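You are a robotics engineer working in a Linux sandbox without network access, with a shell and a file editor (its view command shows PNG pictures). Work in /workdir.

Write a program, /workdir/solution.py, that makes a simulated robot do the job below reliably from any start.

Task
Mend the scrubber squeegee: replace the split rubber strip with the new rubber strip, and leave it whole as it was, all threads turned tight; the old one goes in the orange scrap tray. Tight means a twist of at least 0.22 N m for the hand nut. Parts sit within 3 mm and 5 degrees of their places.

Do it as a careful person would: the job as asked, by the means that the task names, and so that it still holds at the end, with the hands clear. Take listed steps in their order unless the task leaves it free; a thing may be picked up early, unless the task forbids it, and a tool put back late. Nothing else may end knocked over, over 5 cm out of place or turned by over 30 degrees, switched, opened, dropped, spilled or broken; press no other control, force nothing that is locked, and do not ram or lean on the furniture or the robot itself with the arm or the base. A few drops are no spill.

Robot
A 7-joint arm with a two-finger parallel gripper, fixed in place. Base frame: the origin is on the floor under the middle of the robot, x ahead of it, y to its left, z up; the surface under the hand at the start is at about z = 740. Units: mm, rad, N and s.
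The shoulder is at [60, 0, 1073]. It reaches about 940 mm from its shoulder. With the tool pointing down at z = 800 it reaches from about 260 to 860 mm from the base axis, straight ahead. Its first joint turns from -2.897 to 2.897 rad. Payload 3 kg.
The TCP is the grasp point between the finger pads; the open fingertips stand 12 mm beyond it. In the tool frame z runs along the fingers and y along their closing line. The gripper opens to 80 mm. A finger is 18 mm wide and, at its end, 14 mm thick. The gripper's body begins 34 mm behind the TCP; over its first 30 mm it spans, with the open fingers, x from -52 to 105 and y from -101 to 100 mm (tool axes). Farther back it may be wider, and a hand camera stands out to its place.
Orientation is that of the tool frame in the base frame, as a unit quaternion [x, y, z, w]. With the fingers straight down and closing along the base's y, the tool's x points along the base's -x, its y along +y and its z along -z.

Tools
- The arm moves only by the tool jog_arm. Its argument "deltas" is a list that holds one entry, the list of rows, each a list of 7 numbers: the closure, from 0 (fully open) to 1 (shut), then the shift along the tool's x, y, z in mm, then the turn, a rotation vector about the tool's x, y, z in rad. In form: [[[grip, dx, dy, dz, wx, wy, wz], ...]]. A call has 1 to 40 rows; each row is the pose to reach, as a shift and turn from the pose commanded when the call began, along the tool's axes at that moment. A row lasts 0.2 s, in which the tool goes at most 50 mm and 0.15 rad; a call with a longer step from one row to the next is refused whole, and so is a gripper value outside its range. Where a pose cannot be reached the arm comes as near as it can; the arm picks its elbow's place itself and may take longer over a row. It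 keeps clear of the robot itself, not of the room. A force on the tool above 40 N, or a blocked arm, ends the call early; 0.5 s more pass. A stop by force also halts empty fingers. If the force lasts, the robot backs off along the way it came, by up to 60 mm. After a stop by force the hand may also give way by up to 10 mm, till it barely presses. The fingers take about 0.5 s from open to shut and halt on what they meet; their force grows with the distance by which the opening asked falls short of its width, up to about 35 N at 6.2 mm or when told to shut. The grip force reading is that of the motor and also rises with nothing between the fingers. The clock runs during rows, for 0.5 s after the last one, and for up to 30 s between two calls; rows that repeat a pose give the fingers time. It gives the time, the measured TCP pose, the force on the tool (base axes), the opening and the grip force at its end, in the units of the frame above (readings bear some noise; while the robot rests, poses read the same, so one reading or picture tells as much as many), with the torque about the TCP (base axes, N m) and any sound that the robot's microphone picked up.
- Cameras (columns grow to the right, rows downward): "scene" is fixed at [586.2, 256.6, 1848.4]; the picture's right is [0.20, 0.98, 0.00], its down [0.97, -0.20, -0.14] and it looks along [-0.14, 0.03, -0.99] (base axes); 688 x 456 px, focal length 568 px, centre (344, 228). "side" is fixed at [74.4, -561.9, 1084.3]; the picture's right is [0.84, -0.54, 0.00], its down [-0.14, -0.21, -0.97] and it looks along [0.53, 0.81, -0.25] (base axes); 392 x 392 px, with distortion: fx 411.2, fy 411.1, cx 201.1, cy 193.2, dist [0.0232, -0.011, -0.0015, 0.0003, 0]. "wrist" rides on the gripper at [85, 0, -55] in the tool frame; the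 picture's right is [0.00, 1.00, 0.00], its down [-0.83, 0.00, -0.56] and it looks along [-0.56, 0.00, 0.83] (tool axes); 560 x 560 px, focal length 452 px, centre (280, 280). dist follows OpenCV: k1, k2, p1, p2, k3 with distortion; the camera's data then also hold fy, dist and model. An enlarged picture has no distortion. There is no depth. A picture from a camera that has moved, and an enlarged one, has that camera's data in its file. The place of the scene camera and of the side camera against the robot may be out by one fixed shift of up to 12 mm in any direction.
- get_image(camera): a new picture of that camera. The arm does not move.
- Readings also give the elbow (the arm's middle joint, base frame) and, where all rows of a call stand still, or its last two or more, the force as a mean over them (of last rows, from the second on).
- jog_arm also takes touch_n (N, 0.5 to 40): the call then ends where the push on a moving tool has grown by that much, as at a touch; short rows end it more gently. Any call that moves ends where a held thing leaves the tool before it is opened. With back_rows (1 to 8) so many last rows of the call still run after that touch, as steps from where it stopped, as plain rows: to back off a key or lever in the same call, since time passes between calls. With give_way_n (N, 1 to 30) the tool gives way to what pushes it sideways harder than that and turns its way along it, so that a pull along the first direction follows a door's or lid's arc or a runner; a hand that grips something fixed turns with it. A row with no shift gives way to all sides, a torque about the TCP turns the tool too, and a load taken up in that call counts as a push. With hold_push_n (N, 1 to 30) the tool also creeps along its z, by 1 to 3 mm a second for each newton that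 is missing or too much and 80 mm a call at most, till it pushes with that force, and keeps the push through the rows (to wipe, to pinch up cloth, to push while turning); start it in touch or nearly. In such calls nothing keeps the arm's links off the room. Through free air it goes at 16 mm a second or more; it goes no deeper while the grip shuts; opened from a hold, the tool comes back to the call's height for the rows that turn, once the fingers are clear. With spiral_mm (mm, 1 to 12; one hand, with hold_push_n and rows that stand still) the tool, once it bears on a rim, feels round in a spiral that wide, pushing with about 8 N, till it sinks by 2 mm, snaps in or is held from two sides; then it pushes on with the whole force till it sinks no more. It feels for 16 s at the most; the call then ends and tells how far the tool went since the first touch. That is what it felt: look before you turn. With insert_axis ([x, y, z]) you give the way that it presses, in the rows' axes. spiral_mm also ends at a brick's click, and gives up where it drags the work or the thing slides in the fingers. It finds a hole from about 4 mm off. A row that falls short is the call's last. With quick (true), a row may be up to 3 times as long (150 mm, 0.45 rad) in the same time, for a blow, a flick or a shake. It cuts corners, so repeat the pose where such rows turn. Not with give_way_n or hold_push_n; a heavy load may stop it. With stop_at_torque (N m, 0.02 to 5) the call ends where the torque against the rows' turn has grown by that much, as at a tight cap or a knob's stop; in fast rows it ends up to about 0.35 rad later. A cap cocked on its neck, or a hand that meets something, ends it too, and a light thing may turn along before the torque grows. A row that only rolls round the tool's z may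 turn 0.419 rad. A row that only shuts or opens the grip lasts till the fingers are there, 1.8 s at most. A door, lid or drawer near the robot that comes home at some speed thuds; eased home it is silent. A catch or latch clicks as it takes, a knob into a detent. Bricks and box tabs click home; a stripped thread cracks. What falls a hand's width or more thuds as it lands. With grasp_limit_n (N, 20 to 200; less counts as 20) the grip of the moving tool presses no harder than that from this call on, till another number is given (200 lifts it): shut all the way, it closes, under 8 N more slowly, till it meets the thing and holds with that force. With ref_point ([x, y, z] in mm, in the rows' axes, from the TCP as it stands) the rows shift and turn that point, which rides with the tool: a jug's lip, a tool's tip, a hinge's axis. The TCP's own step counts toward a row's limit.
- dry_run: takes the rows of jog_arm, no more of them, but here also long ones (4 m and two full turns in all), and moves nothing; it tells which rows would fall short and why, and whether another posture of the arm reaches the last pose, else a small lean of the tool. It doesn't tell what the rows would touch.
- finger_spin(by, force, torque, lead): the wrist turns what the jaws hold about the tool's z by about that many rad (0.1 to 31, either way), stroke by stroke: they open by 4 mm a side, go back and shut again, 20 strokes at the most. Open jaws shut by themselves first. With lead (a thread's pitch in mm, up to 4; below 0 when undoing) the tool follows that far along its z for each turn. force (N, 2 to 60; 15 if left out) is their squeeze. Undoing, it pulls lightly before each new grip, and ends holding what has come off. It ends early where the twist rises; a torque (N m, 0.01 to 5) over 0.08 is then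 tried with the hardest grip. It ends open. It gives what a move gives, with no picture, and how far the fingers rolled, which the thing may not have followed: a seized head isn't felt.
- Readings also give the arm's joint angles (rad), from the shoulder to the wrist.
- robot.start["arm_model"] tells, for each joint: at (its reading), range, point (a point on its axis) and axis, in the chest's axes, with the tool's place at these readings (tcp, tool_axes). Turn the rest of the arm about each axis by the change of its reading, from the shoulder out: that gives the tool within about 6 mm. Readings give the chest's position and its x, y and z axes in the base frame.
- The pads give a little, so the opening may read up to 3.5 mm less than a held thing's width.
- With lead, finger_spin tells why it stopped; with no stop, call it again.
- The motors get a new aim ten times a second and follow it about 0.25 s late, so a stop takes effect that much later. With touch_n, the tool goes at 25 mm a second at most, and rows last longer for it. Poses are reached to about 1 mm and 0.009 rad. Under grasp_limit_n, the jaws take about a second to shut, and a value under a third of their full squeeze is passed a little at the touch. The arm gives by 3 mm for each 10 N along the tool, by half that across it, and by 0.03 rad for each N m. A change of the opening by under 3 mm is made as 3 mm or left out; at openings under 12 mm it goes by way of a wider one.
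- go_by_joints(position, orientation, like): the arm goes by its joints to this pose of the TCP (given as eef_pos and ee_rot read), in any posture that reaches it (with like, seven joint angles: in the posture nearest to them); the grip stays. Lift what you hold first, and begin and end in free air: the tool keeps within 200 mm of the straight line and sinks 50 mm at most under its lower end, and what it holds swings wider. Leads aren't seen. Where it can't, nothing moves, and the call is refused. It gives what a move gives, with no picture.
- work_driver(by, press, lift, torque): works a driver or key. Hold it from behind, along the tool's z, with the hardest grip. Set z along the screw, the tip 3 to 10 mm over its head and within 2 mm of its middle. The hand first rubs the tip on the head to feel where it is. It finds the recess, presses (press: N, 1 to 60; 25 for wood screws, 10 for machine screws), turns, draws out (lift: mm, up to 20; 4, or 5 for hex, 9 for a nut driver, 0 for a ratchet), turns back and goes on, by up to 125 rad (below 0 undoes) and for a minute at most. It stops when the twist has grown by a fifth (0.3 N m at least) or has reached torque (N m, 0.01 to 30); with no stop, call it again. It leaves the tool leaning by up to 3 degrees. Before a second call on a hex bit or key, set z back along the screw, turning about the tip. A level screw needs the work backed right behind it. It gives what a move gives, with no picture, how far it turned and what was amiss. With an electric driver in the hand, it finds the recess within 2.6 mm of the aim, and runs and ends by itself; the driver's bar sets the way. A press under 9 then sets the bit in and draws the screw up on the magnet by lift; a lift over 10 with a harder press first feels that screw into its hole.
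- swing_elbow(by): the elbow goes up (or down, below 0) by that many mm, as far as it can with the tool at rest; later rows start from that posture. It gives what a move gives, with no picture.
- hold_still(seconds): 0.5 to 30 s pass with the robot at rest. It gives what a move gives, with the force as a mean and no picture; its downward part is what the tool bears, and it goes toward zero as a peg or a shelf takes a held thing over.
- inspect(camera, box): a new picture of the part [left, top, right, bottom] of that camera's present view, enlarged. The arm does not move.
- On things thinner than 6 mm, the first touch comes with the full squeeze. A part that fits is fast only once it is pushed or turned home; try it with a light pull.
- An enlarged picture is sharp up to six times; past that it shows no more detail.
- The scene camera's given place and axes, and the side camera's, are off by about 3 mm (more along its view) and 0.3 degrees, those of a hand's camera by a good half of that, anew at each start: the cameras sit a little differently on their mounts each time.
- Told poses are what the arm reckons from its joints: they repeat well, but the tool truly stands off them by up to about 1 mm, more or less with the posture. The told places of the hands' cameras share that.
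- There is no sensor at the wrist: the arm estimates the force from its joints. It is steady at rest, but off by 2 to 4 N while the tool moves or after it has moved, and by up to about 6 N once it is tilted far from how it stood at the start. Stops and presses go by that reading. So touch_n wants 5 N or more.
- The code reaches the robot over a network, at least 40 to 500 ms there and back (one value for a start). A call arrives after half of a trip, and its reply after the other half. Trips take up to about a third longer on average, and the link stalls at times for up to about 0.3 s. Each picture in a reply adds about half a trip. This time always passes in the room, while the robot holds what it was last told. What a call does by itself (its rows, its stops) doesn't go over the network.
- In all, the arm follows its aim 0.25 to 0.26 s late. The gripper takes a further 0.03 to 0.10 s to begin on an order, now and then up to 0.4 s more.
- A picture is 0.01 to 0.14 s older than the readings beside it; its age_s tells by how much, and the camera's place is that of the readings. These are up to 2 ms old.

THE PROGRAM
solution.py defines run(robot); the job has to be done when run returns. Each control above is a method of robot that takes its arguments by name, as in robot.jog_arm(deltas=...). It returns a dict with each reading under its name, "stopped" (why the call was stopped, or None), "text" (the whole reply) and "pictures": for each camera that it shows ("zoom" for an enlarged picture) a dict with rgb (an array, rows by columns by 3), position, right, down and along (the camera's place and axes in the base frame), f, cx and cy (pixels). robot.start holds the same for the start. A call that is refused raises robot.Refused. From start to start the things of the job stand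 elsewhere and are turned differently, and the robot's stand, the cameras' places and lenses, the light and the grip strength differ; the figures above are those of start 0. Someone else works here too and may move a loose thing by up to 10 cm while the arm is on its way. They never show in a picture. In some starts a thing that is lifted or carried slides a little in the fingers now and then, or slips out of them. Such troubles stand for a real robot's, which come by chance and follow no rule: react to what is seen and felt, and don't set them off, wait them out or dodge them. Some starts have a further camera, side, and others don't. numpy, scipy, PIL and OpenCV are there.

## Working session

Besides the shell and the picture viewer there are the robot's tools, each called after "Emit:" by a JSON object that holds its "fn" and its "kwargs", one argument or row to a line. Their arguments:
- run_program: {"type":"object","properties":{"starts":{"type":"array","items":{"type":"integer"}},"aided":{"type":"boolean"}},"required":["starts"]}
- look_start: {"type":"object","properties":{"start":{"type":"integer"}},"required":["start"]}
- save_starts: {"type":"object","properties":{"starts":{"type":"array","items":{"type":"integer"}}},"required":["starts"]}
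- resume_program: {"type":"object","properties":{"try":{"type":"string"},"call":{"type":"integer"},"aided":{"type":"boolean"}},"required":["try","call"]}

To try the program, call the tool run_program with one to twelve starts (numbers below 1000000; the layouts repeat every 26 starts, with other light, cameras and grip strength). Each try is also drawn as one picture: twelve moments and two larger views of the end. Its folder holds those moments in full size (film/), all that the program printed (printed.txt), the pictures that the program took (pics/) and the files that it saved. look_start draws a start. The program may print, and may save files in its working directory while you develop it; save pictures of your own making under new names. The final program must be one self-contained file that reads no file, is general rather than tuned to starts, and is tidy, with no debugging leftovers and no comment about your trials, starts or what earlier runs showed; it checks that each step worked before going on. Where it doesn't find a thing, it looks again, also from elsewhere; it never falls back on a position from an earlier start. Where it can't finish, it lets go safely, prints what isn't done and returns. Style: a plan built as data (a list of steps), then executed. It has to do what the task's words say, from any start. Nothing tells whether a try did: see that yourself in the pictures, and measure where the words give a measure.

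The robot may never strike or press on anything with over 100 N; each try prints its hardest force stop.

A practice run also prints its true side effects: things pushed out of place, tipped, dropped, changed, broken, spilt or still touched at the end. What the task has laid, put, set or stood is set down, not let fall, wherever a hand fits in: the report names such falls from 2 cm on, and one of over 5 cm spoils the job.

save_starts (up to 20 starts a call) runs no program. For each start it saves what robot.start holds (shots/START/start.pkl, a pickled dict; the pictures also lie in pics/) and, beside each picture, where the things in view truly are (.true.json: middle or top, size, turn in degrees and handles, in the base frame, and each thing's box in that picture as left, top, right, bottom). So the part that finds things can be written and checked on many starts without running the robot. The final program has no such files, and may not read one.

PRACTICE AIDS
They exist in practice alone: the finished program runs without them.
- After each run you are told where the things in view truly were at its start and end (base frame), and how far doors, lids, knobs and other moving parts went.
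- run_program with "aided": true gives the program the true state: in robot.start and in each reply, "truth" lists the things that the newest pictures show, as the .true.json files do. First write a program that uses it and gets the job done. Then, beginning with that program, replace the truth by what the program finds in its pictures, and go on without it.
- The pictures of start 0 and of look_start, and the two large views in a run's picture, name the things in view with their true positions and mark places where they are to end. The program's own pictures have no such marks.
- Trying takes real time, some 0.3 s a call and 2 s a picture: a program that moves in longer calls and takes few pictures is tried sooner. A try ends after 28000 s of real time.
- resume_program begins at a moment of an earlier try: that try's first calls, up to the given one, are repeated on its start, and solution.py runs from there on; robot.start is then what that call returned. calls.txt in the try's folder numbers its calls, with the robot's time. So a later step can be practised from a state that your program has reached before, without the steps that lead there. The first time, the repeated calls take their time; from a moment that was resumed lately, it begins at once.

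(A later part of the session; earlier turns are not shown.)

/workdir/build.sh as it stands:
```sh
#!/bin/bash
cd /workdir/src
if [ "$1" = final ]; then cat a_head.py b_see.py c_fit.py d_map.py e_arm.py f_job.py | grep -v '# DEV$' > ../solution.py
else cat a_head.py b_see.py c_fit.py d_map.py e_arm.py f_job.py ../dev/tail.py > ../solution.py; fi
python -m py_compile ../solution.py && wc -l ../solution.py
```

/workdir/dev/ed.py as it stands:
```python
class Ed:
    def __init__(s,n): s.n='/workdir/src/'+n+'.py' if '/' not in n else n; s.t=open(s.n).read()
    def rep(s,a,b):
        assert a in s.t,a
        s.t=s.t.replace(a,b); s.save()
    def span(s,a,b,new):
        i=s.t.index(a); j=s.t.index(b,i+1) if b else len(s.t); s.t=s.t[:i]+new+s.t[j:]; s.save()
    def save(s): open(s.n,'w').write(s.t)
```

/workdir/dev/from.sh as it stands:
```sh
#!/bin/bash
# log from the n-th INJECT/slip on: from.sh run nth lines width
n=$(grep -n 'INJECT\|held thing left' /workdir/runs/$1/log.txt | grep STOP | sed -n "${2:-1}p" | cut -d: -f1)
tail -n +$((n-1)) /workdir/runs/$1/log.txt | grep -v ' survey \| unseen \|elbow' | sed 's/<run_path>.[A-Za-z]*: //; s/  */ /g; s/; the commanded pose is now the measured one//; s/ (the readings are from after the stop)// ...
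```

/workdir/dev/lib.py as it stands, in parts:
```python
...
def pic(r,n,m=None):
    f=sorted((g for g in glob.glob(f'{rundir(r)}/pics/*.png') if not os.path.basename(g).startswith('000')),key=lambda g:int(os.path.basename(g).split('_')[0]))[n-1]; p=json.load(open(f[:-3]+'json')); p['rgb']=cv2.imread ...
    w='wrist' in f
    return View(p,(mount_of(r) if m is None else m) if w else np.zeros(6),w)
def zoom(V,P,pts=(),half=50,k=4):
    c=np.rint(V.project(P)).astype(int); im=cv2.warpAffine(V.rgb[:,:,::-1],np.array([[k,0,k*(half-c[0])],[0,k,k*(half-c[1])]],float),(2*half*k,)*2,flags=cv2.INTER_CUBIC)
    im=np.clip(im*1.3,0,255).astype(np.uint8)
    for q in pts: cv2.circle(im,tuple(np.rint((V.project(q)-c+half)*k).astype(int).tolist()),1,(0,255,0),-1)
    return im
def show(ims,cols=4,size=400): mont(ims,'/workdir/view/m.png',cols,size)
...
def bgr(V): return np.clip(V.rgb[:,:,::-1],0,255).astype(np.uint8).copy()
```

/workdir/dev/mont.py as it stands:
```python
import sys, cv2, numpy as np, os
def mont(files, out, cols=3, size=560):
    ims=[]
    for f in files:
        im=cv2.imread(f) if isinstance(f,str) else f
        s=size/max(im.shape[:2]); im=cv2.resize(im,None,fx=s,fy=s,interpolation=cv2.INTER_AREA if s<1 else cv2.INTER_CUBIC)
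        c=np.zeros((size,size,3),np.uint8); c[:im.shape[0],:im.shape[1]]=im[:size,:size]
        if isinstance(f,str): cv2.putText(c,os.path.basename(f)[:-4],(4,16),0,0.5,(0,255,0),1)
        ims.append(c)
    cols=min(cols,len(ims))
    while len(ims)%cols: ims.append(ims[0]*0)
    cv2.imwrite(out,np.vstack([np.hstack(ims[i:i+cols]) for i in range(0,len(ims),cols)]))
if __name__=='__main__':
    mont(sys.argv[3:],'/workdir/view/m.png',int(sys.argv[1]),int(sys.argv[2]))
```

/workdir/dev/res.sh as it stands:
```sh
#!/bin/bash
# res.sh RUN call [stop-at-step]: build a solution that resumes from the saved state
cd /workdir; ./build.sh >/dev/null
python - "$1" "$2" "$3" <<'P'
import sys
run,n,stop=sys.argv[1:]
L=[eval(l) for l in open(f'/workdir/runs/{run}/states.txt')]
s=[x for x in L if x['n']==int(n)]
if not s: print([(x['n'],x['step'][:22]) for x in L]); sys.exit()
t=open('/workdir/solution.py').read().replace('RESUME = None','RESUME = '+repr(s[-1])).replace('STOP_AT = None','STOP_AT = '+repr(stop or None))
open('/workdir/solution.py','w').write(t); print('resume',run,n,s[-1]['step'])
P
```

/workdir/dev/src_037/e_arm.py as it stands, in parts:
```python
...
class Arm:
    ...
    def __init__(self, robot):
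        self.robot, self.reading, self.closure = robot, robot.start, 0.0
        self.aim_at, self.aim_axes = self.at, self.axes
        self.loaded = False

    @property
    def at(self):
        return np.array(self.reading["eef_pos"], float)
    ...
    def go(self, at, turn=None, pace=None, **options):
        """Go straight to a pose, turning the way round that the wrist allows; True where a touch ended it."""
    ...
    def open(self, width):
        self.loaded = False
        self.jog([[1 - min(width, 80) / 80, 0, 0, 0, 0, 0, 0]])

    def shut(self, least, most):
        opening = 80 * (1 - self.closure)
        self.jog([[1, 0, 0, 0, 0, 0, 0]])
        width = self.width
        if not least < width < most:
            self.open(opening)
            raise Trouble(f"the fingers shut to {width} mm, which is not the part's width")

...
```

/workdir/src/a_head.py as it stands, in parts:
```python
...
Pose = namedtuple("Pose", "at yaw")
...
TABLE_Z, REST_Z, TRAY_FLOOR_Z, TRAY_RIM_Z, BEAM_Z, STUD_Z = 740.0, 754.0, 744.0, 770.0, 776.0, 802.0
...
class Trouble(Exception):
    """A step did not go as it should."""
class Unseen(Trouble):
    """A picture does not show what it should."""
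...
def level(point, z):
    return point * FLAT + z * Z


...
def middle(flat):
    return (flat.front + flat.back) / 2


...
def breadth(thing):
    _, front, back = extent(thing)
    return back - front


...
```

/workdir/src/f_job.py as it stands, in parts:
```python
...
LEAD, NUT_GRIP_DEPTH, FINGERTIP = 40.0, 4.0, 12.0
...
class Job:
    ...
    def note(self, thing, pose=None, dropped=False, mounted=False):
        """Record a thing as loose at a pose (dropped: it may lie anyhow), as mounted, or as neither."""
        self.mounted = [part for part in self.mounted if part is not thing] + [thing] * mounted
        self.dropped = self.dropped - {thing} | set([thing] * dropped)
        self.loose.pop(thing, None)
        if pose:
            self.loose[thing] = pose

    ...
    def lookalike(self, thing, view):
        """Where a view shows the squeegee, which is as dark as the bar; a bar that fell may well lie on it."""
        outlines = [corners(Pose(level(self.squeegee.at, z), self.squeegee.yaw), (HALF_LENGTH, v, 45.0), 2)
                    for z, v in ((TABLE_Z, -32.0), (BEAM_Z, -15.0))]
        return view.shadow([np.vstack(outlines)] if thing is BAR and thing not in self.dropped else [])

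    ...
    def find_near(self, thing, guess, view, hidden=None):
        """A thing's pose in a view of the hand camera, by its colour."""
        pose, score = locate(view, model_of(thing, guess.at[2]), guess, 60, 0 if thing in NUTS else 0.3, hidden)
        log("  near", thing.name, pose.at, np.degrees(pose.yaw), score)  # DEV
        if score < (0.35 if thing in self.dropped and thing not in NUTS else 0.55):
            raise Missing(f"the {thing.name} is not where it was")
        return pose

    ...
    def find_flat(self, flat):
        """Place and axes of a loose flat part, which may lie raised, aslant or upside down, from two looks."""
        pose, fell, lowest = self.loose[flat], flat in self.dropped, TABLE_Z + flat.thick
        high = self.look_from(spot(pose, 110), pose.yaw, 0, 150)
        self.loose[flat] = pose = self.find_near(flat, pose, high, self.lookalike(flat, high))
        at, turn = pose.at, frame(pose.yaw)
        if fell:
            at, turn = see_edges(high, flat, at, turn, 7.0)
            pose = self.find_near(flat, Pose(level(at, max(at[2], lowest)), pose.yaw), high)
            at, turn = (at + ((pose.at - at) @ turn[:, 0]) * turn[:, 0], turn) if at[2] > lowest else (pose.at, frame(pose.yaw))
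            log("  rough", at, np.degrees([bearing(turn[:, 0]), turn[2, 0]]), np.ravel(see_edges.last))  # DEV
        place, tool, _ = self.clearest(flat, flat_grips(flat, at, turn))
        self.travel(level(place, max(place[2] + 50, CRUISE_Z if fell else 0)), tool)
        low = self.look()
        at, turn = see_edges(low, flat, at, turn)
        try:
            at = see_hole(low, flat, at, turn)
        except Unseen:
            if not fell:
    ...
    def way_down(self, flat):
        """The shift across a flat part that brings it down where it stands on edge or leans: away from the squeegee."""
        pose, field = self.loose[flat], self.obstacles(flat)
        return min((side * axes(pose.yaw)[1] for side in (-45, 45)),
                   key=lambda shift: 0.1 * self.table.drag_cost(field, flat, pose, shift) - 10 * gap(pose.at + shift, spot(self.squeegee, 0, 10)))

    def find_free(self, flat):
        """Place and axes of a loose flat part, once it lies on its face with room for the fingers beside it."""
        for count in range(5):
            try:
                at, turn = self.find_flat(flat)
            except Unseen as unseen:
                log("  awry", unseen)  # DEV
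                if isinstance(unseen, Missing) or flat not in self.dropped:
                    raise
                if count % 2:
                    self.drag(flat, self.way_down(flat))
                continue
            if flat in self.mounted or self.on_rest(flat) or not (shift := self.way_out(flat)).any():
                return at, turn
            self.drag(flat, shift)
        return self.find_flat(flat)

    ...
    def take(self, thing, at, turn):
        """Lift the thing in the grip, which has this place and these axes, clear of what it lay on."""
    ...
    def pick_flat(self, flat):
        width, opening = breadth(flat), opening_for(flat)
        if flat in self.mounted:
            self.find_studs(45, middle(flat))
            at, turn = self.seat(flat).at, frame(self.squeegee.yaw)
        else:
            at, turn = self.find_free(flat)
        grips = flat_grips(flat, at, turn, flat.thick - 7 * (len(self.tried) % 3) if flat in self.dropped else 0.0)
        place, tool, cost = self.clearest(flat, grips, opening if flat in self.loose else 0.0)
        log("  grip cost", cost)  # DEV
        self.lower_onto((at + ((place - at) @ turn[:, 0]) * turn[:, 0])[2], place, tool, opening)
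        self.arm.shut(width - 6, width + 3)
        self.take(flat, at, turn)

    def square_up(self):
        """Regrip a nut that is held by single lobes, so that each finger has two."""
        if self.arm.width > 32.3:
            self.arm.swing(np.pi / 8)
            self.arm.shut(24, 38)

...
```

```bash
cd /workdir; dev/from.sh 049_start10 2 24 130; grep -c . runs/049_start10/log.txt; grep 'split' runs/049_start10/log.txt | sed -n '8,22p' | cut -c1-100;  cat > dev/t43.py <<'E'
exec(open('/workdir/dev/lib.py').read())
r=(49,10); ims=[]
for n in [int(a) for a in sys.argv[1:]]:
    V=pic(r,n); ims.append(np.clip(bgr(V)*1.25,0,255).astype(np.uint8) if V.on_hand else zoom(V,np.array([216,534,765.]),half=90,k=3))
show(ims,4,400)
E
```

```text
[208 p42] held split strip [-40.55 -7.62 -0.13] [ 0.03 -0.31 -0.12]
[210 p42] STOP INJECT [298.2 489.6 840.2] [-0.6 -1.1 0.2]
[210 p42] T in hand split rubber strip [-75.38 52.3 76.84 154. ]
[210 p42] TROUBLE the part slipped out of the fingers < scrap_old_strip carry_to_tray travel go jog
[211 p42] T split rubber strip [220. 537. 763. -61. 154.]
[219 p44] near split strip [224.46 541.84 745. ] -61.03 0.97
[219 p44] near split strip [226.48 538.4 763.41] -61.72 0.92
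[219 p44] rough [223.87 536.96 763.12] [-60.73 -4.15] [72 77 77 77]
[221 p45] flat [224.43 537.28 768.28] [-60.75 -4.3 ] [66 70 70 70]
[221 p45] drag costs [ -106. 1942. 1720. 332. 5751. 20094. 33688. 3246. 1354. 18. 45.]
[221 p45] grip cost 144.00
[225 p45] T split rubber strip [216. 534. 765. -60. 90.]
[226 p45] TROUBLE the fingers shut to 4.8 mm, which is not the part's width < scrap_old_strip pick_flat shut
[239 p50] near split strip [207.02 539.54 768.28] -63.50 0.18
[239 p50] awry the split strip is not where it was
[239 p50] TROUBLE the split strip is not where it was < scrap_old_strip pick_flat find_free find_flat find_near
[252 p55] near split strip [207.38 538.86 768.28] -63.50 0.18
[252 p55] awry the split strip is not where it was
[252 p55] TROUBLE the split strip is not where it was < scrap_old_strip pick_flat find_free find_flat find_near
[265 p60] near split strip [207.02 539.54 768.28] -63.50 0.18
[265 p60] awry the split strip is not where it was
[265 p60] TROUBLE the split strip is not where it was < scrap_old_strip pick_flat find_free find_flat find_near
[278 p65] near split strip [206.64 540.34 768.28] -62.81 0.17
[278 p65] awry the split strip is not where it was
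270
[219 p44]   near split strip [224.46 541.84 745. ] -61.03 0.97
[219 p44]   near split strip [226.48 538.4 763.41] -61.72 0.92
[225 p45]     T split rubber strip [216. 534. 765. -60. 90.]
[230 p46]   unseen split strip [218.9 539. 768.28] -66.37 0.44
[230 p46]   unseen split strip [219.17 539.35 768.28] -66.48 0.44
[230 p46]   unseen split strip [219.17 539.35 768.28] -66.48 0.44
[232 p47]   unseen split strip [219.7 541.18 768.28] -56.17 0.43
[232 p47]   unseen split strip [219.17 539.35 768.28] -66.14 0.43
[232 p47]   unseen split strip [219.17 539.35 768.28] -66.14 0.43
[234 p48]   unseen split strip [218.9 539. 768.28] -66.37 0.44
[234 p48]   unseen split strip [219.17 539.35 768.28] -66.14 0.44
[234 p48]   unseen split strip [219.17 539.35 768.28] -66.14 0.44
[236 p49]   unseen split strip [218.9 539. 768.28] -66.37 0.44
[236 p49]   unseen split strip [219.17 539.35 768.28] -66.14 0.44
[236 p49]   unseen split strip [219.17 539.35 768.28] -66.14 0.44
```

```bash
cd /workdir/src; PYTHONPATH=../dev python - <<'E'
from ed import Ed
f=Ed('f_job')
f.rep('''        self.loose[flat] = pose = self.find_near(flat, pose, high, self.lookalike(flat, high))
''','''        try:
            self.loose[flat] = pose = self.find_near(flat, pose, high, self.lookalike(flat, high))
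        except Missing:
            edge = flat._replace(front=middle(flat) - 4, back=middle(flat) + 4)
            self.note(flat, self.find_near(edge, Pose(level(pose.at, TABLE_Z + breadth(flat)), pose.yaw), high), dropped=True)
            raise Unseen(f"the {flat.name} stands on edge") from None
''')
f.rep('''        self.arm.shut(width - 6, width + 3)
        self.take(flat, at, turn)
''','''        try:
            self.arm.shut(width - 6, width + 3)
        except Trouble:
            if flat in self.loose and abs(self.arm.met - flat.thick) < 2.5:
                self.push_over(flat)
            raise
        self.take(flat, at, turn)
''')
f.rep('''    def find_free(self, flat):''','''    def push_over(self, flat):
        """Push over a flat part that stands on edge between the open fingers."""
        arm, pose, shift = self.arm, self.loose[flat], self.way_down(flat)
        arm.go(level(arm.aim_at, max(arm.aim_at[2], TABLE_Z + breadth(flat) + FINGERTIP - 10)))
        arm.go(arm.aim_at + shift, pace=3.0, touch_n=8)
        self.note(flat, Pose(level(pose.at + shift / 2, TABLE_Z + flat.thick), pose.yaw), dropped=True)

    def find_free(self, flat):''')
e=Ed('e_arm')
e.rep('''        width = self.width
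        if not least < width < most:
            self.open(opening)
            raise Trouble(f"the fingers shut to {width} mm, which is not the part's width")''','''        self.met = self.width
        if not least < self.met < most:
            self.open(opening)
            raise Trouble(f"the fingers shut to {self.met} mm, which is not the part's width")''')
e.rep('''        self.loaded = False

    @property
    def at''','''        self.loaded, self.met = False, 0.0

    @property
    def at''')
e.rep('''    def shut(self, least, most):
''','''    def shut(self, least, most):
        """Shut the fingers and note the width that they meet; open them again unless it is in a range."""
''')
E
cd ..; dev/res.sh 049_start10 1;  dev/from.sh 049_start0 3 50 130 | grep -v 'near '
```

```text
[(23, 'take off the first han'), (83, 'take off the second ha'), (144, 'take off the clamp bar'), (164, 'take off the clamp bar'), (192, 'put the split strip in'), (212, 'put the split strip in'), (226, 'put the split strip in'), (239, 'put the split strip in'), (252, 'put the split strip in'), (265, 'put the split strip in'), (278, 'put the split strip in'), (291, 'put the split strip in'), (304, 'put the split strip in'), (317, 'put the split strip in'), (330, 'put the split strip in')]
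[281 p62] held clamp bar [-40.05 0.02 2.76] [ 0.15 -0.22 -0.13]
[285 p63] STOP INJECT [486.7 250.9 830.6] [-0.6 -0.6 0.3]
[285 p63] T in hand clamp bar [-91.05 19.09 78.25 90. ]
[285 p63] TROUBLE the part slipped out of the fingers < lay_on find_studs travel go jog
[286 p63] T clamp bar [461. 340. 752. -87. 90.]
[294 p65] rough [468.8 335.7 788.52] [-86.32 4.43] [66 66 65 66]
[296 p66] flat [469.88 335.77 782.43] [-86.22 3.17] [56 56 56 56]
[298 p67] rough [469.44 334.74 786.75] [-86.14 5.51] [89 89 74 75]
[300 p68] flat [470.06 334.79 781.54] [-86.14 3.07] [56 56 56 56]
[300 p68] grip cost 302.03
[305 p68] T clamp bar [469. 340. 752. -87. 89.]
[306 p68] TROUBLE the fingers shut to 9.6 mm, which is not the part's width < lay_on pick_flat shut
[313 p70] rough [471.55 341.89 750. ] [-86.6 -0. ] [116 133 114 133]
[315 p71] awry the hole of the clamp bar is not where it should be
[317 p72] rough [471.56 340.5 750. ] [-86.37 -0. ] [122 133 116 133]
[319 p73] awry the hole of the clamp bar is not where it should be
[319 p73] press [ 0. -45. 0.] -100 0 0 100.00
[323 p73] touched 764.40 -205.14 -41.51
[324 p73] T clamp bar [437. 341. 752. -80. 90.]
[328 p74] awry the edges of the clamp bar are not where they should be
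[330 p75] awry the edges of the clamp bar are not where they should be
[330 p75] press [ 0. -45. 0.] 0 0 3 0.00
[334 p75] touched 764.10 -114.03 -70.93
[335 p75] T clamp bar [394. 333. 752. -82. 90.]
[339 p76] rough [397.63 332.43 750. ] [-83.16 -0. ] [ 97 130 72 131]
[341 p77] flat [395.67 332.2 664.21] [-83.27 -17.25] [100 112 99 113]
[341 p77] awry the look at the clamp bar makes no sense
[343 p78] rough [394.88 332.03 750. ] [-81.67 -0. ] [ 67 126 101 126]
[345 p79] flat [394.45 331.97 644.88] [-82.03 4.42] [103 112 93 112]
[345 p79] TROUBLE the look at the clamp bar makes no sense < lay_on find_free find_flat
[352 p81] awry the clamp bar is out of sight
[354 p82] awry the clamp bar is out of sight
[354 p82] press [ -0. -45. 0.] 0 0 3 0.00
[358 p82] touched 764.40 -109.78 -113.90
```

```bash
cd /workdir; ls; wc -l src/*.py; cat dev/tail.py; cat build.sh; cat dev/res.sh
```

```text
__pycache__
build.sh
dev
pics
runs
shots
solution.py
src
start0
view
  111 src/a_head.py
  132 src/b_see.py
  185 src/c_fit.py
  188 src/d_map.py
  149 src/e_arm.py
  861 src/f_job.py
 1626 total


# DEV tail
import traceback, builtins
np.set_printoptions(precision=2, suppress=True, linewidth=220)
_S = dict(n=0, t=0.0, seen={}, job=None)
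_file = open('log.txt', 'w')
def _fmt(a):
    if isinstance(a, (float, np.floating)): return '%.2f' % a
    if isinstance(a, (list, np.ndarray)): return ' '.join(str(np.array(a)).split())
    return str(a)
def log(*a, end='\n'):
    _file.write(('[%d p%d] ' % (_S['n'], _S.get('p', 0)) if end == '\n' else '') + ' '.join(map(_fmt, a)) + end); _file.flush()
def log_trouble():
    tb = traceback.format_exc().strip().split('\n')
    log('TROUBLE', tb[-1][:200], '<', ' '.join(l.split(', in ')[-1] for l in tb if l.strip().startswith('File')), 'match', np.array(getattr(match, 'last', 0)))
class _Proxy:
    def __init__(self, robot): self._r = robot; self.start = robot.start; self.Refused = robot.Refused; RESUME and self._pic()
    def _pic(self): self.start = dict(self.start, pictures=self._r.get_image(camera='scene')['pictures']); RESUME['n'] += 1
    def __getattr__(self, name):
        def call(**kw):
            job = _S['job']; inject = False
            if INJECT and name == 'jog_arm' and job and job.hold and job.arm.loaded and 'hold_push_n' not in kw and _S.get('drops', 0) < MAXDROPS:
                rows = kw['deltas'][0]; thing = job.hold.thing; rng = _S['rng']
                if _S.get('lift') is not thing:
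                    _S['lift'] = thing; far = FAR[thing.name.split()[-1]]
                    _S['left'] = (rng.uniform(20, 45) if rng.random() < 0.3 else rng.uniform(45, far)) if rng.random() < INJECT.get(thing.name.split()[-1], 0) else 1e9
                way = np.cumsum(np.linalg.norm(np.diff(np.vstack([np.zeros(3), np.array(rows)[:, 1:4]]), axis=0), axis=1))
                if _S['left'] <= way[-1]:
                    k = int(np.argmax(way >= _S['left'])); w = job.arm.width; inject = True; _S['drops'] = _S.get('drops', 0) + 1
                    tail = (rows + rows[-1:] * 3)[k:k + 2]
                    kw = dict(deltas=[(rows[:k] + [[1 - (w + 14) / 80] + r[1:] for r in tail + tail[-1:] * 2] + [[1] + tail[-1][1:]] * 4)[-40:]])
                _S['left'] -= way[-1]
            if job and not job.hold: _S['lift'] = None
            r = getattr(self._r, name)(**kw); _S['n'] += 1; _S['t'] = r.get('clock', _S['t'])
            if inject: r['stopped'] = 'INJECT'
            if r.get('stopped') and 'as much as was asked' not in r['stopped']: log('STOP', r['stopped'][:200], r.get('eef_pos'), r.get('contact_force'))
            for k in r:
                if k.startswith('out of reach') or 'sound' in k or 'heard' in k: log('KEY', k[:150], str(r[k])[:150])
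            if 'pictures' in r and r['pictures']: _S['p'] = _S.get('p', 0) + 1
            if 'elbow' in r:
                e = (np.array(r['elbow']) - SHOULDER) @ frame(bearing(np.array(r['eef_pos']) - SHOULDER))
                if abs(e[1]) > _S.get('e', 30) + 25: _S['e'] = abs(e[1]); log('    elbow', e, np.array(r['joint angles']))
            job = _S['job']; held = job.hold.thing.name.split()[-1] if job and job.hold else None
            names = {}
            for t in r.get('truth') or []:
                names.setdefault(t['name'], []).append(np.r_[t.get('centre', t.get('top')), t['yaw'], t.get('tilt', 0)])
            for nm, ps in names.items():
                old = _S['seen'].setdefault(nm, [])
                for p in ps:
                    if held and job.arm.loaded and held in nm and np.linalg.norm(p[:2] - r.get('eef_pos', job.arm.at)[:2]) < (60 if held == 'nut' else 400) and job.hold.thing.name.split()[0] in nm + ' first second':
                        if 'eef_pos' in r:
                            R = Rotation.from_quat(r['ee_rot']).as_matrix(); q = np.r_[(p[:3] - r['eef_pos']) @ R, p[4]]
                            if _S.get('q') is None or _S['q'][0] != nm or np.abs(q - _S['q'][1]).max() > 2.2: log('    T in hand', nm, q); _S['q'] = (nm, q)
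                        continue
                    d = [np.linalg.norm(p[:3] - o[:3]) + (0 if 'nut' in nm else 2 * abs((p[3] - o[3] + 90) % 180 - 90)) + abs(p[4] - o[4]) for o in old]
                    if not d or min(d) > 4.5:
                        (log('    T', nm, p) if old and not ('nut' in nm and 800 < p[2] < 806) else None); old.append(p)
                        if 'nut' not in nm: del old[:-1]
            return r
        return call
_run, _init = run, Job.__init__
def _i(self, robot): _init(self, robot); _S['job'] = self
Job.__init__ = _i
_fh = Job.free_hand
_states = open('states.txt', 'w')
def _f(self):
    _fh(self)
    P = lambda d: {k.name: (v.at.tolist(), float(v.yaw)) for k, v in d.items()}
    if self.squeegee: _states.write(repr(dict(n=_S['n'], step=_S.get('step'), mount=self.mount.tolist(), shift=self.scene_shift.tolist(), mounted=[k.name for k in self.mounted], loose=P(self.loose), homes=P(self.homes), dropped=[k.name for k in self.dropped], sq=(self.squeegee.at.tolist(), float(self.squeegee.yaw)))) + '\n'); _states.flush()
Job.free_hand = _f
_co = carry_out
def carry_out(job, step):
    _S['step'] = step.name
    if RESUME and not _S.get('resumed'):
        if step.name != RESUME['step']: return True
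        _S['resumed'] = True; _S['n'] = RESUME['n']; N = {k.name: k for k in (OLD, NEW, BAR, TRAY, *NUTS)}; P = lambda d: {N[k]: Pose(np.array(v[0]), v[1]) for k, v in d.items()}
        job.mount, job.scene_shift, job.mounted, job.loose, job.homes = np.array(RESUME['mount']), np.array(RESUME['shift']), [N[k] for k in RESUME['mounted']], P(RESUME['loose']), P(RESUME['homes'])
        job.dropped, job.squeegee, job.table = {N[k] for k in RESUME['dropped']}, Pose(np.array(RESUME['sq'][0]), RESUME['sq'][1]), 0
        log('  mount', job.mount * [1, 1, 1, 1e3, 1e3, 1e3])
    if STOP_AT and step.name.startswith(STOP_AT): return False
    return _co(job, step)
RESUME = None
STOP_AT = None
INJECT, SEED, MAXDROPS = dict(bar=0.5, strip=0.6), 2, 4
FAR = dict(bar=450, strip=650, nut=450)
def run(robot):
    _S['rng'] = np.random.default_rng(int(abs(robot.start['eef_pos'][0] + robot.start['joint angles'][1]) * 1000) + SEED)
    try: _run(_Proxy(robot))
    except Exception: log(traceback.format_exc()); raise
    log('END')
#!/bin/bash
cd /workdir/src
if [ "$1" = final ]; then cat a_head.py b_see.py c_fit.py d_map.py e_arm.py f_job.py | grep -v '# DEV$' > ../solution.py
else cat a_head.py b_see.py c_fit.py d_map.py e_arm.py f_job.py ../dev/tail.py > ../solution.py; fi
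python -m py_compile ../solution.py && wc -l ../solution.py
#!/bin/bash
# res.sh RUN call [stop-at-step]: build a solution that resumes from the saved state
cd /workdir; ./build.sh >/dev/null
python - "$1" "$2" "$3" <<'P'
import sys
run,n,stop=sys.argv[1:]
L=[eval(l) for l in open(f'/workdir/runs/{run}/states.txt')]
s=[x for x in L if x['n']==int(n)]
if not s: print([(x['n'],x['step'][:22]) for x in L]); sys.exit()
t=open('/workdir/solution.py').read().replace('RESUME = None','RESUME = '+repr(s[-1])).replace('STOP_AT = None','STOP_AT = '+repr(stop or None))
open('/workdir/solution.py','w').write(t); print('resume',run,n,s[-1]['step'])
P
```

```bash
cd /workdir; cat src/a_head.py src/b_see.py src/c_fit.py
```

```text
"""Replace the split rubber strip of a scrubber squeegee with the new one.

Units are mm, rad and N, in the robot's base frame. Each long thing has axes of its own: u along it
(its yaw) and v across it, towards the squeegee's back. Its place is the middle of the line through
its two holes, on its top face.
"""
from collections import namedtuple
from contextlib import suppress
from itertools import product

import cv2
import numpy as np
from scipy.ndimage import gaussian_filter1d
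from scipy.optimize import least_squares
from scipy.spatial.transform import Rotation

Pose = namedtuple("Pose", "at yaw")
Patch = namedtuple("Patch", "colours sign z u0 u1 v0 v1")
Flat = namedtuple("Flat", "name colours front back thick seat worn", defaults=[0.0])
Nut = namedtuple("Nut", "name colours u thick")
Hold = namedtuple("Hold", "thing offset axes")
Step = namedtuple("Step", "name action args")

Z = np.array([0.0, 0.0, 1.0])
FLAT = np.array([1.0, 1.0, 0.0])
SHOULDER = np.array([60.0, 0.0, 1073.0])
TABLE_Z, REST_Z, TRAY_FLOOR_Z, TRAY_RIM_Z, BEAM_Z, STUD_Z = 740.0, 754.0, 744.0, 770.0, 776.0, 802.0
HALF_LENGTH, STUD_U, HOLE_RADIUS = 160.0, 100.0, 3.9
NUT_SEAT_Z, NUT_FREE_Z, THREAD_PITCH = 808.0, 814.0, 1.0

GREY, RED, YELLOW, ORANGE, BROWN, DARK = range(6)
PALETTE = {(0.0, 0.0): GREY, (1.05, 0.22): RED, (0.41, 0.18): BROWN,
           (0.21, 0.95): YELLOW, (0.23, 1.5): YELLOW, (0.56, 0.54): ORANGE, (0.64, 0.95): ORANGE, (0.76, 1.5): ORANGE}

OLD = Flat("split strip", (BROWN,), -30.0, 15.0, 5.0, BEAM_Z, worn=4.9)
NEW = Flat("new strip", (RED,), -30.0, 15.0, 5.0, BEAM_Z)
BAR = Flat("clamp bar", (DARK,), -12.0, 12.0, 10.0, BEAM_Z + 5.0)
NUTS = (Nut("first hand nut", (YELLOW,), STUD_U, 17.0), Nut("second hand nut", (YELLOW,), -STUD_U, 17.0))
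TRAY = Flat("scrap tray", (ORANGE,), -55.0, 55.0, 30.0, TABLE_Z)


class Trouble(Exception):
    """A step did not go as it should."""


class Unseen(Trouble):
    """A picture does not show what it should."""


class Missing(Unseen):
    """A thing is not there at all."""


class Flipped(Trouble):
    """A nut stands upside down."""


# ---------------------------------------------------------------- geometry

def wrap(angle):
    return (angle + np.pi) % (2 * np.pi) - np.pi


def axes(yaw):
    c, s = np.cos(yaw), np.sin(yaw)
    return np.stack([c, s, 0 * c], -1), np.stack([-s, c, 0 * c], -1)


def bearing(vector):
    return np.arctan2(vector[..., 1], vector[..., 0])


def level(point, z):
    return point * FLAT + z * Z


def gap(a, b):
    return np.linalg.norm((a - b) * FLAT, axis=-1)


def spot(pose, along, across=0.0, z=None):
    u, v = axes(pose.yaw)
    point = pose.at + along * u + across * v
    return point if z is None else level(point, z)


def frame(yaw, pitch=0.0):
    return Rotation.from_euler("ZY", [yaw, pitch]).as_matrix()


def middle(flat):
    return (flat.front + flat.back) / 2


def extent(thing):
    """Half the length of a thing, and its front and back across it."""
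    if thing in NUTS:
        return 15.0, -15.0, 15.0
    return 180.0 if thing is TRAY else HALF_LENGTH, thing.front, thing.back


def breadth(thing):
    _, front, back = extent(thing)
    return back - front


def corners(pose, box, margin=0.0):
    u, front, back = np.add(box, [margin, -margin, margin])
    return np.array([spot(pose, *corner) for corner in ((-u, front), (u, front), (u, back), (-u, back))])



# ---------------------------------------------------------------- pictures

CAMERA_AT = np.array([85.0, 0.0, -55.0])
CAMERA_AXES = np.array([[0.0, -125.0, -85.0], [1.0, 0.0, 0.0], [0.0, -85.0, 125.0]]) / [1, *[np.hypot(85, 125)] * 2]
FINGER_ROW = 0.72


class View:
    """A picture and its camera, corrected by a shift and a turn in the camera's own axes."""

    def __init__(self, picture, correction=np.zeros(6), on_hand=False):
        told = Rotation.from_matrix(np.column_stack([picture[k] for k in ("right", "down", "along")])).as_matrix()
        self.picture, self.on_hand = picture, on_hand
        self.rgb = picture["rgb"].astype(np.float32)
        self.at = np.array(picture["position"]) + told @ correction[:3]
        self.axes = told @ Rotation.from_rotvec(correction[3:]).as_matrix()
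        self.f, self.centre = picture["f"], np.array([picture["cx"], picture["cy"]]) - 0.5
        self.tool_axes = told @ CAMERA_AXES.T
        self.tool_at = np.array(picture["position"]) - self.tool_axes @ CAMERA_AT

    def project(self, points):
        q = (points - self.at) @ self.axes
        return self.centre + self.f * q[..., :2] / q[..., 2:]

    def rays(self, pixels):
        return np.insert((pixels - self.centre) / self.f, 2, 1.0, axis=-1) @ self.axes.T

    def on_plane(self, pixels, z):
        rays = self.rays(pixels)
        return self.at + rays * (z - self.at[2]) / rays[..., 2:]

    def from_above(self, layer, pose, half, cell):
        """A layer of the picture laid on the level plane through a pose; columns run along u, rows along v."""
        u, v = axes(pose.yaw)
        basis = np.column_stack([cell * u, cell * v, pose.at - half * cell * (u + v) - self.at])
        lens = np.array([[self.f, 0, self.centre[0]], [0, self.f, self.centre[1]], [0, 0, 1]])
        return cv2.warpPerspective(layer, lens @ self.axes.T @ basis, (2 * half + 1,) * 2,
                                   flags=cv2.INTER_LINEAR | cv2.WARP_INVERSE_MAP)

    def colours(self):
        """The class of each pixel: the palette's nearest in log(red / green) and log(green / blue), the table being grey."""
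        r, g, b = np.moveaxis(np.log(cv2.GaussianBlur(self.rgb, (0, 0), 0.8) + 4), -1, 0)
        chroma, light = np.stack([r - g, g - b], -1), (r + g + b) / 3
        off_centre = np.linalg.norm(np.moveaxis(np.indices(light.shape)[::-1], 0, -1) - self.centre, axis=-1) / self.f
        grey = (chroma[..., 0] < 0.32) & (chroma[..., 1] < 0.36) & (self.on_hand | (off_centre < 0.25))
        chroma -= np.median(chroma[grey], axis=0)
        nearest = np.linalg.norm(chroma[..., None, :] - np.array(list(PALETTE), np.float32), axis=-1).argmin(-1)
        classes = np.array(list(PALETTE.values()))[nearest]
        classes[(classes == GREY) & (light < np.percentile(light[grey], 70) - 0.65)] = DARK
        return classes

    def open_pixels(self):
        """1 where the fingers cannot be in the way."""
        mask = np.ones(self.rgb.shape[:2], np.float32)
        if self.on_hand:
            mask[int(FINGER_ROW * len(mask)):] = 0
        return mask

    def shadow(self, outlines):
        """1 where the picture shows what lies inside any of these outlines."""
        mask = np.zeros(self.rgb.shape[:2], np.float32)
        for points in outlines:
            ahead = points + np.maximum(5 - (points - self.at) @ self.axes[:, 2:], 0) * self.axes[:, 2]
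            cv2.fillConvexPoly(mask, cv2.convexHull(np.rint(self.project(ahead)).astype(np.int32)), 1)
        return mask


def outline(colours, z, u, v0, v1, rim=10.0, blur=0.0):
    """Patches for a rectangle of some colours with other colours all round it, beyond a blur along its sides."""
    return [Patch(colours, 1, z, -u, u, v0, v1),
            Patch(colours, -1, z, -u, u, v0 - blur - rim, v0 - blur), Patch(colours, -1, z, -u, u, v1 + blur, v1 + blur + rim),
            Patch(colours, -1, z, -u - 2 * rim, -u, v0, v1), Patch(colours, -1, z, u, u + 2 * rim, v0, v1)]


def model_of(thing, top):
    """A loose thing with its top at some height. The bar's flanks and shadows round it are as dark as its top."""
    u, front, back = extent(thing)
    if thing is BAR:
        return outline(thing.colours, top, u, front, back, rim=6.0, blur=5.0)
    return outline(thing.colours, top - 6 if thing in NUTS else top, u, front, back, min((back - front) / 2, 20))


def squeegee_model(layers):
    """The squeegee with these flat parts on its studs, from the bottom up."""
    hose = [Patch((DARK,), 1, 758, -12, 12, 22, 56)]
    if not layers:
        lip, before, _, *ends = outline((DARK,), 748, 158, -32, -18)
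        return hose + [lip, before, *ends, Patch((DARK,), -1, BEAM_Z, -155, 155, -12, 2)]
    strip, top = layers[0], layers[0].seat + layers[0].thick
    if len(layers) == 1:
        return hose + model_of(strip, top)
    return (hose + outline(strip.colours, top, HALF_LENGTH, strip.front, BAR.front)
            + [Patch((DARK, YELLOW), 1, top + BAR.thick, -HALF_LENGTH, HALF_LENGTH, BAR.front, BAR.back)])


def locate(view, model, near, reach, swing, hidden=None, avoid=()):
    """Where a model of coloured patches fits a view best, and how well (1 at best).

    The search goes up to reach from the place of near and up to swing from its yaw.
    """
    classes, seen = view.colours(), view.open_pixels() * (1 if hidden is None else 1 - hidden)
    votes = {p.colours: np.where(np.isin(classes, p.colours), seen, -seen) for p in model}
    size = max(max(np.abs(p[3:])) for p in model)

    def sums(layers, pose, n, cell):
        pad = int(size / cell) + 2
        tables = {key: cv2.integral(view.from_above(layers[key[0]], Pose(level(pose.at, key[1]), pose.yaw), n + pad, cell))
                  for key in {(p.colours, p.z) for p in model}}
        for p in model:
            u0, u1, v0, v1 = (slice(k, k + 2 * n + 1) for k in np.floor(np.array(p[3:]) / cell + pad + 1).astype(int))
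            table = tables[p.colours, p.z]
            yield p.sign, cell ** 2 * (table[v1, u1] - table[v0, u1] - table[v1, u0] + table[v0, u0])

    def search(near, reach, swing, cell, step):
        n, turns, found = int(reach / cell), int(swing / step), []
        grid = cell * np.arange(-n, n + 1)
        for yaw in near.yaw + step * np.arange(-turns, turns + 1):
            score = sum(sign * total for sign, total in sums(votes, Pose(near.at, yaw), n, cell))
            u, v = axes(yaw)
            for point in avoid:
                score[np.hypot(grid - (point - near.at) @ u, grid[:, None] - (point - near.at) @ v) < 25] = -np.inf
            row, column = np.unravel_index(score.argmax(), score.shape)
            found.append((score.max(), Pose(near.at + grid[column] * u + grid[row] * v, yaw)))
        return max(found, key=lambda entry: entry[0])

    _, pose = search(near, reach, swing, 4.0, 0.05)
    score, pose = search(pose, 10, min(swing, 0.05), 1.0, 0.006)
    visible = sum(total.item() for _, total in sums(dict.fromkeys(votes, seen), pose, 0, 1.0))
    area = sum((p.u1 - p.u0) * (p.v1 - p.v0) for p in model)
    return pose, score / max(visible, min(0.9 * area, 5000 if view.on_hand else np.inf))


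# ---------------------------------------------------------------- close measurements

def sample(image, pixels):
    grid = pixels.reshape(-1, pixels.shape[-2], 2).astype(np.float32)
    values = cv2.remap(image, grid[..., 0], grid[..., 1], cv2.INTER_LINEAR)
    return values.reshape(pixels.shape[:-1] + image.shape[2:])


def arc(centre, radius, count=40, towards=0.0, span=2 * np.pi):
    """Points and tangents of a level arc."""
    outward, tangents = axes(towards + span * ((np.arange(count) + 0.5) / count - 0.5))
    return centre + radius * outward, tangents


def match(view, curves, reach, ways=np.eye(3)[:2], calm=None):
    """The shift, along two ways, that lays curves on the edges of a view and calm points off them; None if none does."""
    points, tangents = (np.vstack(part) for part in zip(*curves))
    along = view.project(points + 0.01 * tangents) - view.project(points)
    along /= np.linalg.norm(along, axis=1, keepdims=True)
    scale = view.f / np.linalg.norm(points.mean(0) - view.at)

    def search(start, step, n, calm=None):
        soft = cv2.GaussianBlur(np.sqrt(view.rgb), (0, 0), max(0.8, 0.7 * step * scale))
        slopes = [cv2.Scharr(soft, -1, *order, scale=1 / 32) for order in ((1, 0), (0, 1))]
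        shifts = start + step * np.mgrid[-n:n + 1, -n:n + 1].reshape(2, -1).T @ ways
        gx, gy = (sample(slope, view.project(points + shifts[:, None])) for slope in slopes)
        across = np.linalg.norm(gx * along[:, 1:] - gy * along[:, :1], axis=-1)
        lengthwise = np.linalg.norm(gx * along[:, :1] + gy * along[:, 1:], axis=-1)
        edges, unrest = np.sqrt(np.maximum(across - lengthwise, 0)).mean(1), 0.0
        if calm is not None:
            unrest = sample(np.linalg.norm(np.dstack(slopes), axis=-1) ** 0.5, view.project(calm + shifts[:, None])).mean(1)
        best = np.argmax(edges - 1.2 * unrest)
        return shifts[best], edges[best], np.median(edges)

    shift, strength, usual = search(np.zeros(3), 0.3, int(reach / 0.3), calm)
    match.last = (strength, strength / max(usual, 1e-6))  # DEV
    return search(shift, 0.04, 10)[0] if strength > max(0.3, usual * (3.5 if calm is None else 2.0)) else None


def see_nut(view, guess, reach=6.0, ways=np.eye(3)[:2]):
    """The middle of a nut's top, from the rings of its insert."""
    shift = match(view, [arc(guess, 4.75), arc(guess, 3.3)], reach, ways)
    if shift is None:
        raise Unseen("the nut is not where it should be")
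    return guess + shift


def shows_boss(view, top):
    """Whether the rim of the round boss on a nut's underside shows round the middle of its top."""
    soft = cv2.GaussianBlur(np.log(view.rgb + 4), (0, 0), 0.8)
    rings = sample(soft, view.project(np.array([arc(top, radius, 60)[0] for radius in (9.5, 10.5, 11.5, 12.5)])))
    plain, _, rim = np.median(np.linalg.norm(np.diff(rings, axis=0), axis=-1), axis=1)
    shows_boss.last = (plain, rim)  # DEV
    return rim > 0.1 + 2 * plain


def blob_near(view, mask, near, reach, least, most):
    """Hull and place of the blob of a mask that is nearest to a point, among those of some area in square mm."""
    contours, _ = cv2.findContours(cv2.morphologyEx(mask.astype(np.uint8), cv2.MORPH_OPEN, disc(7)), cv2.RETR_EXTERNAL, cv2.CHAIN_APPROX_SIMPLE)
    cell, best = (np.linalg.norm(near - view.at) / view.f) ** 2, (None, None)
    for contour in contours:
        if least < cv2.contourArea(contour) * cell < most:
            hull = cv2.fillConvexPoly(np.zeros(mask.shape, np.uint8), cv2.convexHull(contour), 1)
            place = view.on_plane(np.argwhere(hull).mean(0)[::-1], near[2])
            if gap(place, near) < reach:
                reach, best = gap(place, near), (hull, place)
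    return best


def see_knob(view, near):
    """Points on the rays to the middle of a nut that may lie anyhow and to the mouth of its hole, and its outline's spread."""
    knob, centre = blob_near(view, (view.colours() == YELLOW) * view.open_pixels(), near, 70, 400, 3500)
    if knob is None:
        raise Unseen("the nut is not where it fell")
    red = view.rgb[..., 0]
    hole, mouth = blob_near(view, knob & (red < 0.6 * np.median(red[knob > 0])), centre, 12, 8, 90)
    return centre, centre if hole is None else mouth, np.cov(view.on_plane(np.argwhere(knob)[:, ::-1], near[2])[:, :2].T)


def see_stud(view, guess, foot_z, reach=12.0):
    """The middle of a stud's top, from its outline between its tip and its foot, which has no edges just outside."""
    away, length = bearing(guess - view.at), guess[2] - foot_z
    depths = np.arange(1.5, length, 0.8)[:, None]

    def contour(radius, face):
        flanks = [(guess + side * axes(away)[1] - depths * Z, np.tile(Z, (len(depths), 1))) for side in (-radius, radius)]
        return flanks + [face, arc(guess - Z, radius, 30, away, np.pi), arc(guess - length * Z, radius, 20, away + np.pi, np.pi)]

    calm = np.vstack([points for points, _ in contour(4.1, arc(guess, 1.0, 30))])
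    shift = match(view, contour(3.0, arc(guess, 2.0, 20)), reach, calm=calm)
    if shift is None:
        raise Unseen("the stud is not where it should be")
    return guess + shift


def cross_rays(sightings):
    """The point nearest to the rays of some (view, point) pairs."""
    rays = [(view.at, (point - view.at) / np.linalg.norm(point - view.at)) for view, point in sightings]
    normals = [np.eye(3) - np.outer(ray, ray) for _, ray in rays]
    return np.linalg.solve(sum(normals), sum(n @ start for n, (start, _) in zip(normals, rays)))


def long_edges(view, flat, origin, turn, slack):
    """Side and pixel of the first clear edge on each way outward from a flat part's middle line."""
    stations = np.arange(-150.0, 151.0, 2.0)
    stations = stations[np.abs(np.abs(stations) - STUD_U) > 8, None, None, None] + np.linspace(-1, 1, 9)[:, None, None]
    soft, free = cv2.GaussianBlur(np.sqrt(view.rgb), (0, 0), 0.8), view.open_pixels()

    def profiles(across):
        pixels = view.project(origin + stations * turn[:, 0] + np.outer(across, turn[:, 1]))
        pixels = pixels[(sample(free, pixels) > 0.99).all((1, 2))]
        if not len(pixels):
            raise Unseen(f"the {flat.name} is out of sight")
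        return pixels.mean(1), np.linalg.norm(gaussian_filter1d(sample(soft, pixels).mean(1), 1.5, axis=1, order=1), axis=-1)

    found, grain = [], np.median(profiles(np.arange(-4.0, 4.0, 0.1))[1])
    for side, edge in ((-1, flat.front + flat.worn), (1, flat.back)):
        for line, slope in zip(*profiles(edge + side * np.arange(-slack, slack, 0.1))):
            inner, least = slope[1:-1], max(0.01, 4 * grain, 0.35 * slope.max())
            peaks = np.flatnonzero((inner >= slope[:-2]) & (inner > slope[2:]) & (inner > least))
            if len(peaks):
                found.append((side, *line[peaks[0] + 1]))
    return np.array(found).reshape(-1, 3)


def see_edges(view, flat, origin, turn, slack=5.0):
    """Place and axes of a flat part from its two long edges, which leave open where it is lengthwise."""
    yaw, pitch = bearing(turn[:, 0]), -np.arcsin(turn[2, 0])
    for room in (slack, 3.0, 2.0):
        edges = long_edges(view, flat, origin, frame(yaw, pitch), room)
        sides, rays = edges[:, 0], view.rays(edges[:, 1:])
        wanted = np.where(sides < 0, flat.front + flat.worn, flat.back)

        def moved(x):
            return origin + x[0] * axes(yaw)[1] + x[1] * Z, yaw + x[2] / 100, pitch + x[3] / 100

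        def misfit(x):
            at, *angles = moved(x)
            eye, sight = (view.at - at) @ frame(*angles), rays @ frame(*angles)
            depth = np.where((eye[1] - wanted) * sides > 0, -flat.thick, 0)
            return np.r_[eye[1] + sight[:, 1] * (depth - eye[2]) / sight[:, 2] - wanted, 0.01 * x]

        x = least_squares(misfit, np.zeros(4), loss="soft_l1", f_scale=0.2).x
        x = least_squares(misfit, x, loss="cauchy", f_scale=0.1).x
        close = np.abs(misfit(x)[:-4]) < 0.35
        origin, yaw, pitch = moved(x)
    see_edges.last = [(close[sides == side].sum(), (sides == side).sum()) for side in (-1, 1)]  # DEV
    if min(close[sides == side].sum() for side in (-1, 1)) < 10:
        raise Unseen(f"the edges of the {flat.name} are not where they should be")
    return origin, frame(yaw, pitch)


def see_hole(view, flat, origin, turn):
    """The place of a flat part, set right lengthwise by the hole at its leading end."""
    hole = origin + STUD_U * turn[:, 0]
    lower_rim = arc(hole - flat.thick * Z, HOLE_RADIUS, 12, bearing(hole - view.at), 2.0)
    shift = match(view, [arc(hole, HOLE_RADIUS), lower_rim], 12.0, turn.T[:2])
    if shift is None or abs(shift @ turn[:, 1]) > 1.2:
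        raise Unseen(f"the hole of the {flat.name} is not where it should be")
    return origin + (shift @ turn[:, 0]) * turn[:, 0]


def see_flipped(view, flat, origin, turn):
    """Place and axes of a strip that lies upside down: it shows no wear, and its holes lie on the other side."""
    origin, turn = see_edges(view, flat._replace(worn=0.0), origin, turn, 7.0)
    across = 2 * middle(flat) * turn[:, 1]
    origin = see_hole(view, flat, origin + across, turn)
    return (origin, turn @ frame(np.pi)) if flat is NEW else (origin - across, turn)


def fit_mount(sightings, nuts):
    """The hand camera's correction and the nuts' places, from (picture, pixel, nut) sightings."""
    units = np.array([2.0, 2.0, 2.0, 0.003, 0.003, 0.003])

    def misfit(x):
        tops = x[6:].reshape(-1, 3)
        misses = [(View(picture, x[:6] * units).on_plane(pixel, tops[k, 2]) - tops[k])[:2] for picture, pixel, k in sightings]
        return np.r_[np.ravel(misses) / 0.15, x[:6], tops[:, 2] - NUT_SEAT_Z]

    fit = least_squares(misfit, np.r_[np.zeros(6), np.ravel(nuts)])
    if np.abs(fit.fun[:2 * len(sightings)]).max() * 0.15 > 0.7:
        raise Unseen("the looks at the nuts do not agree")
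    return fit.x[:6] * units, fit.x[6:].reshape(-1, 3)
```

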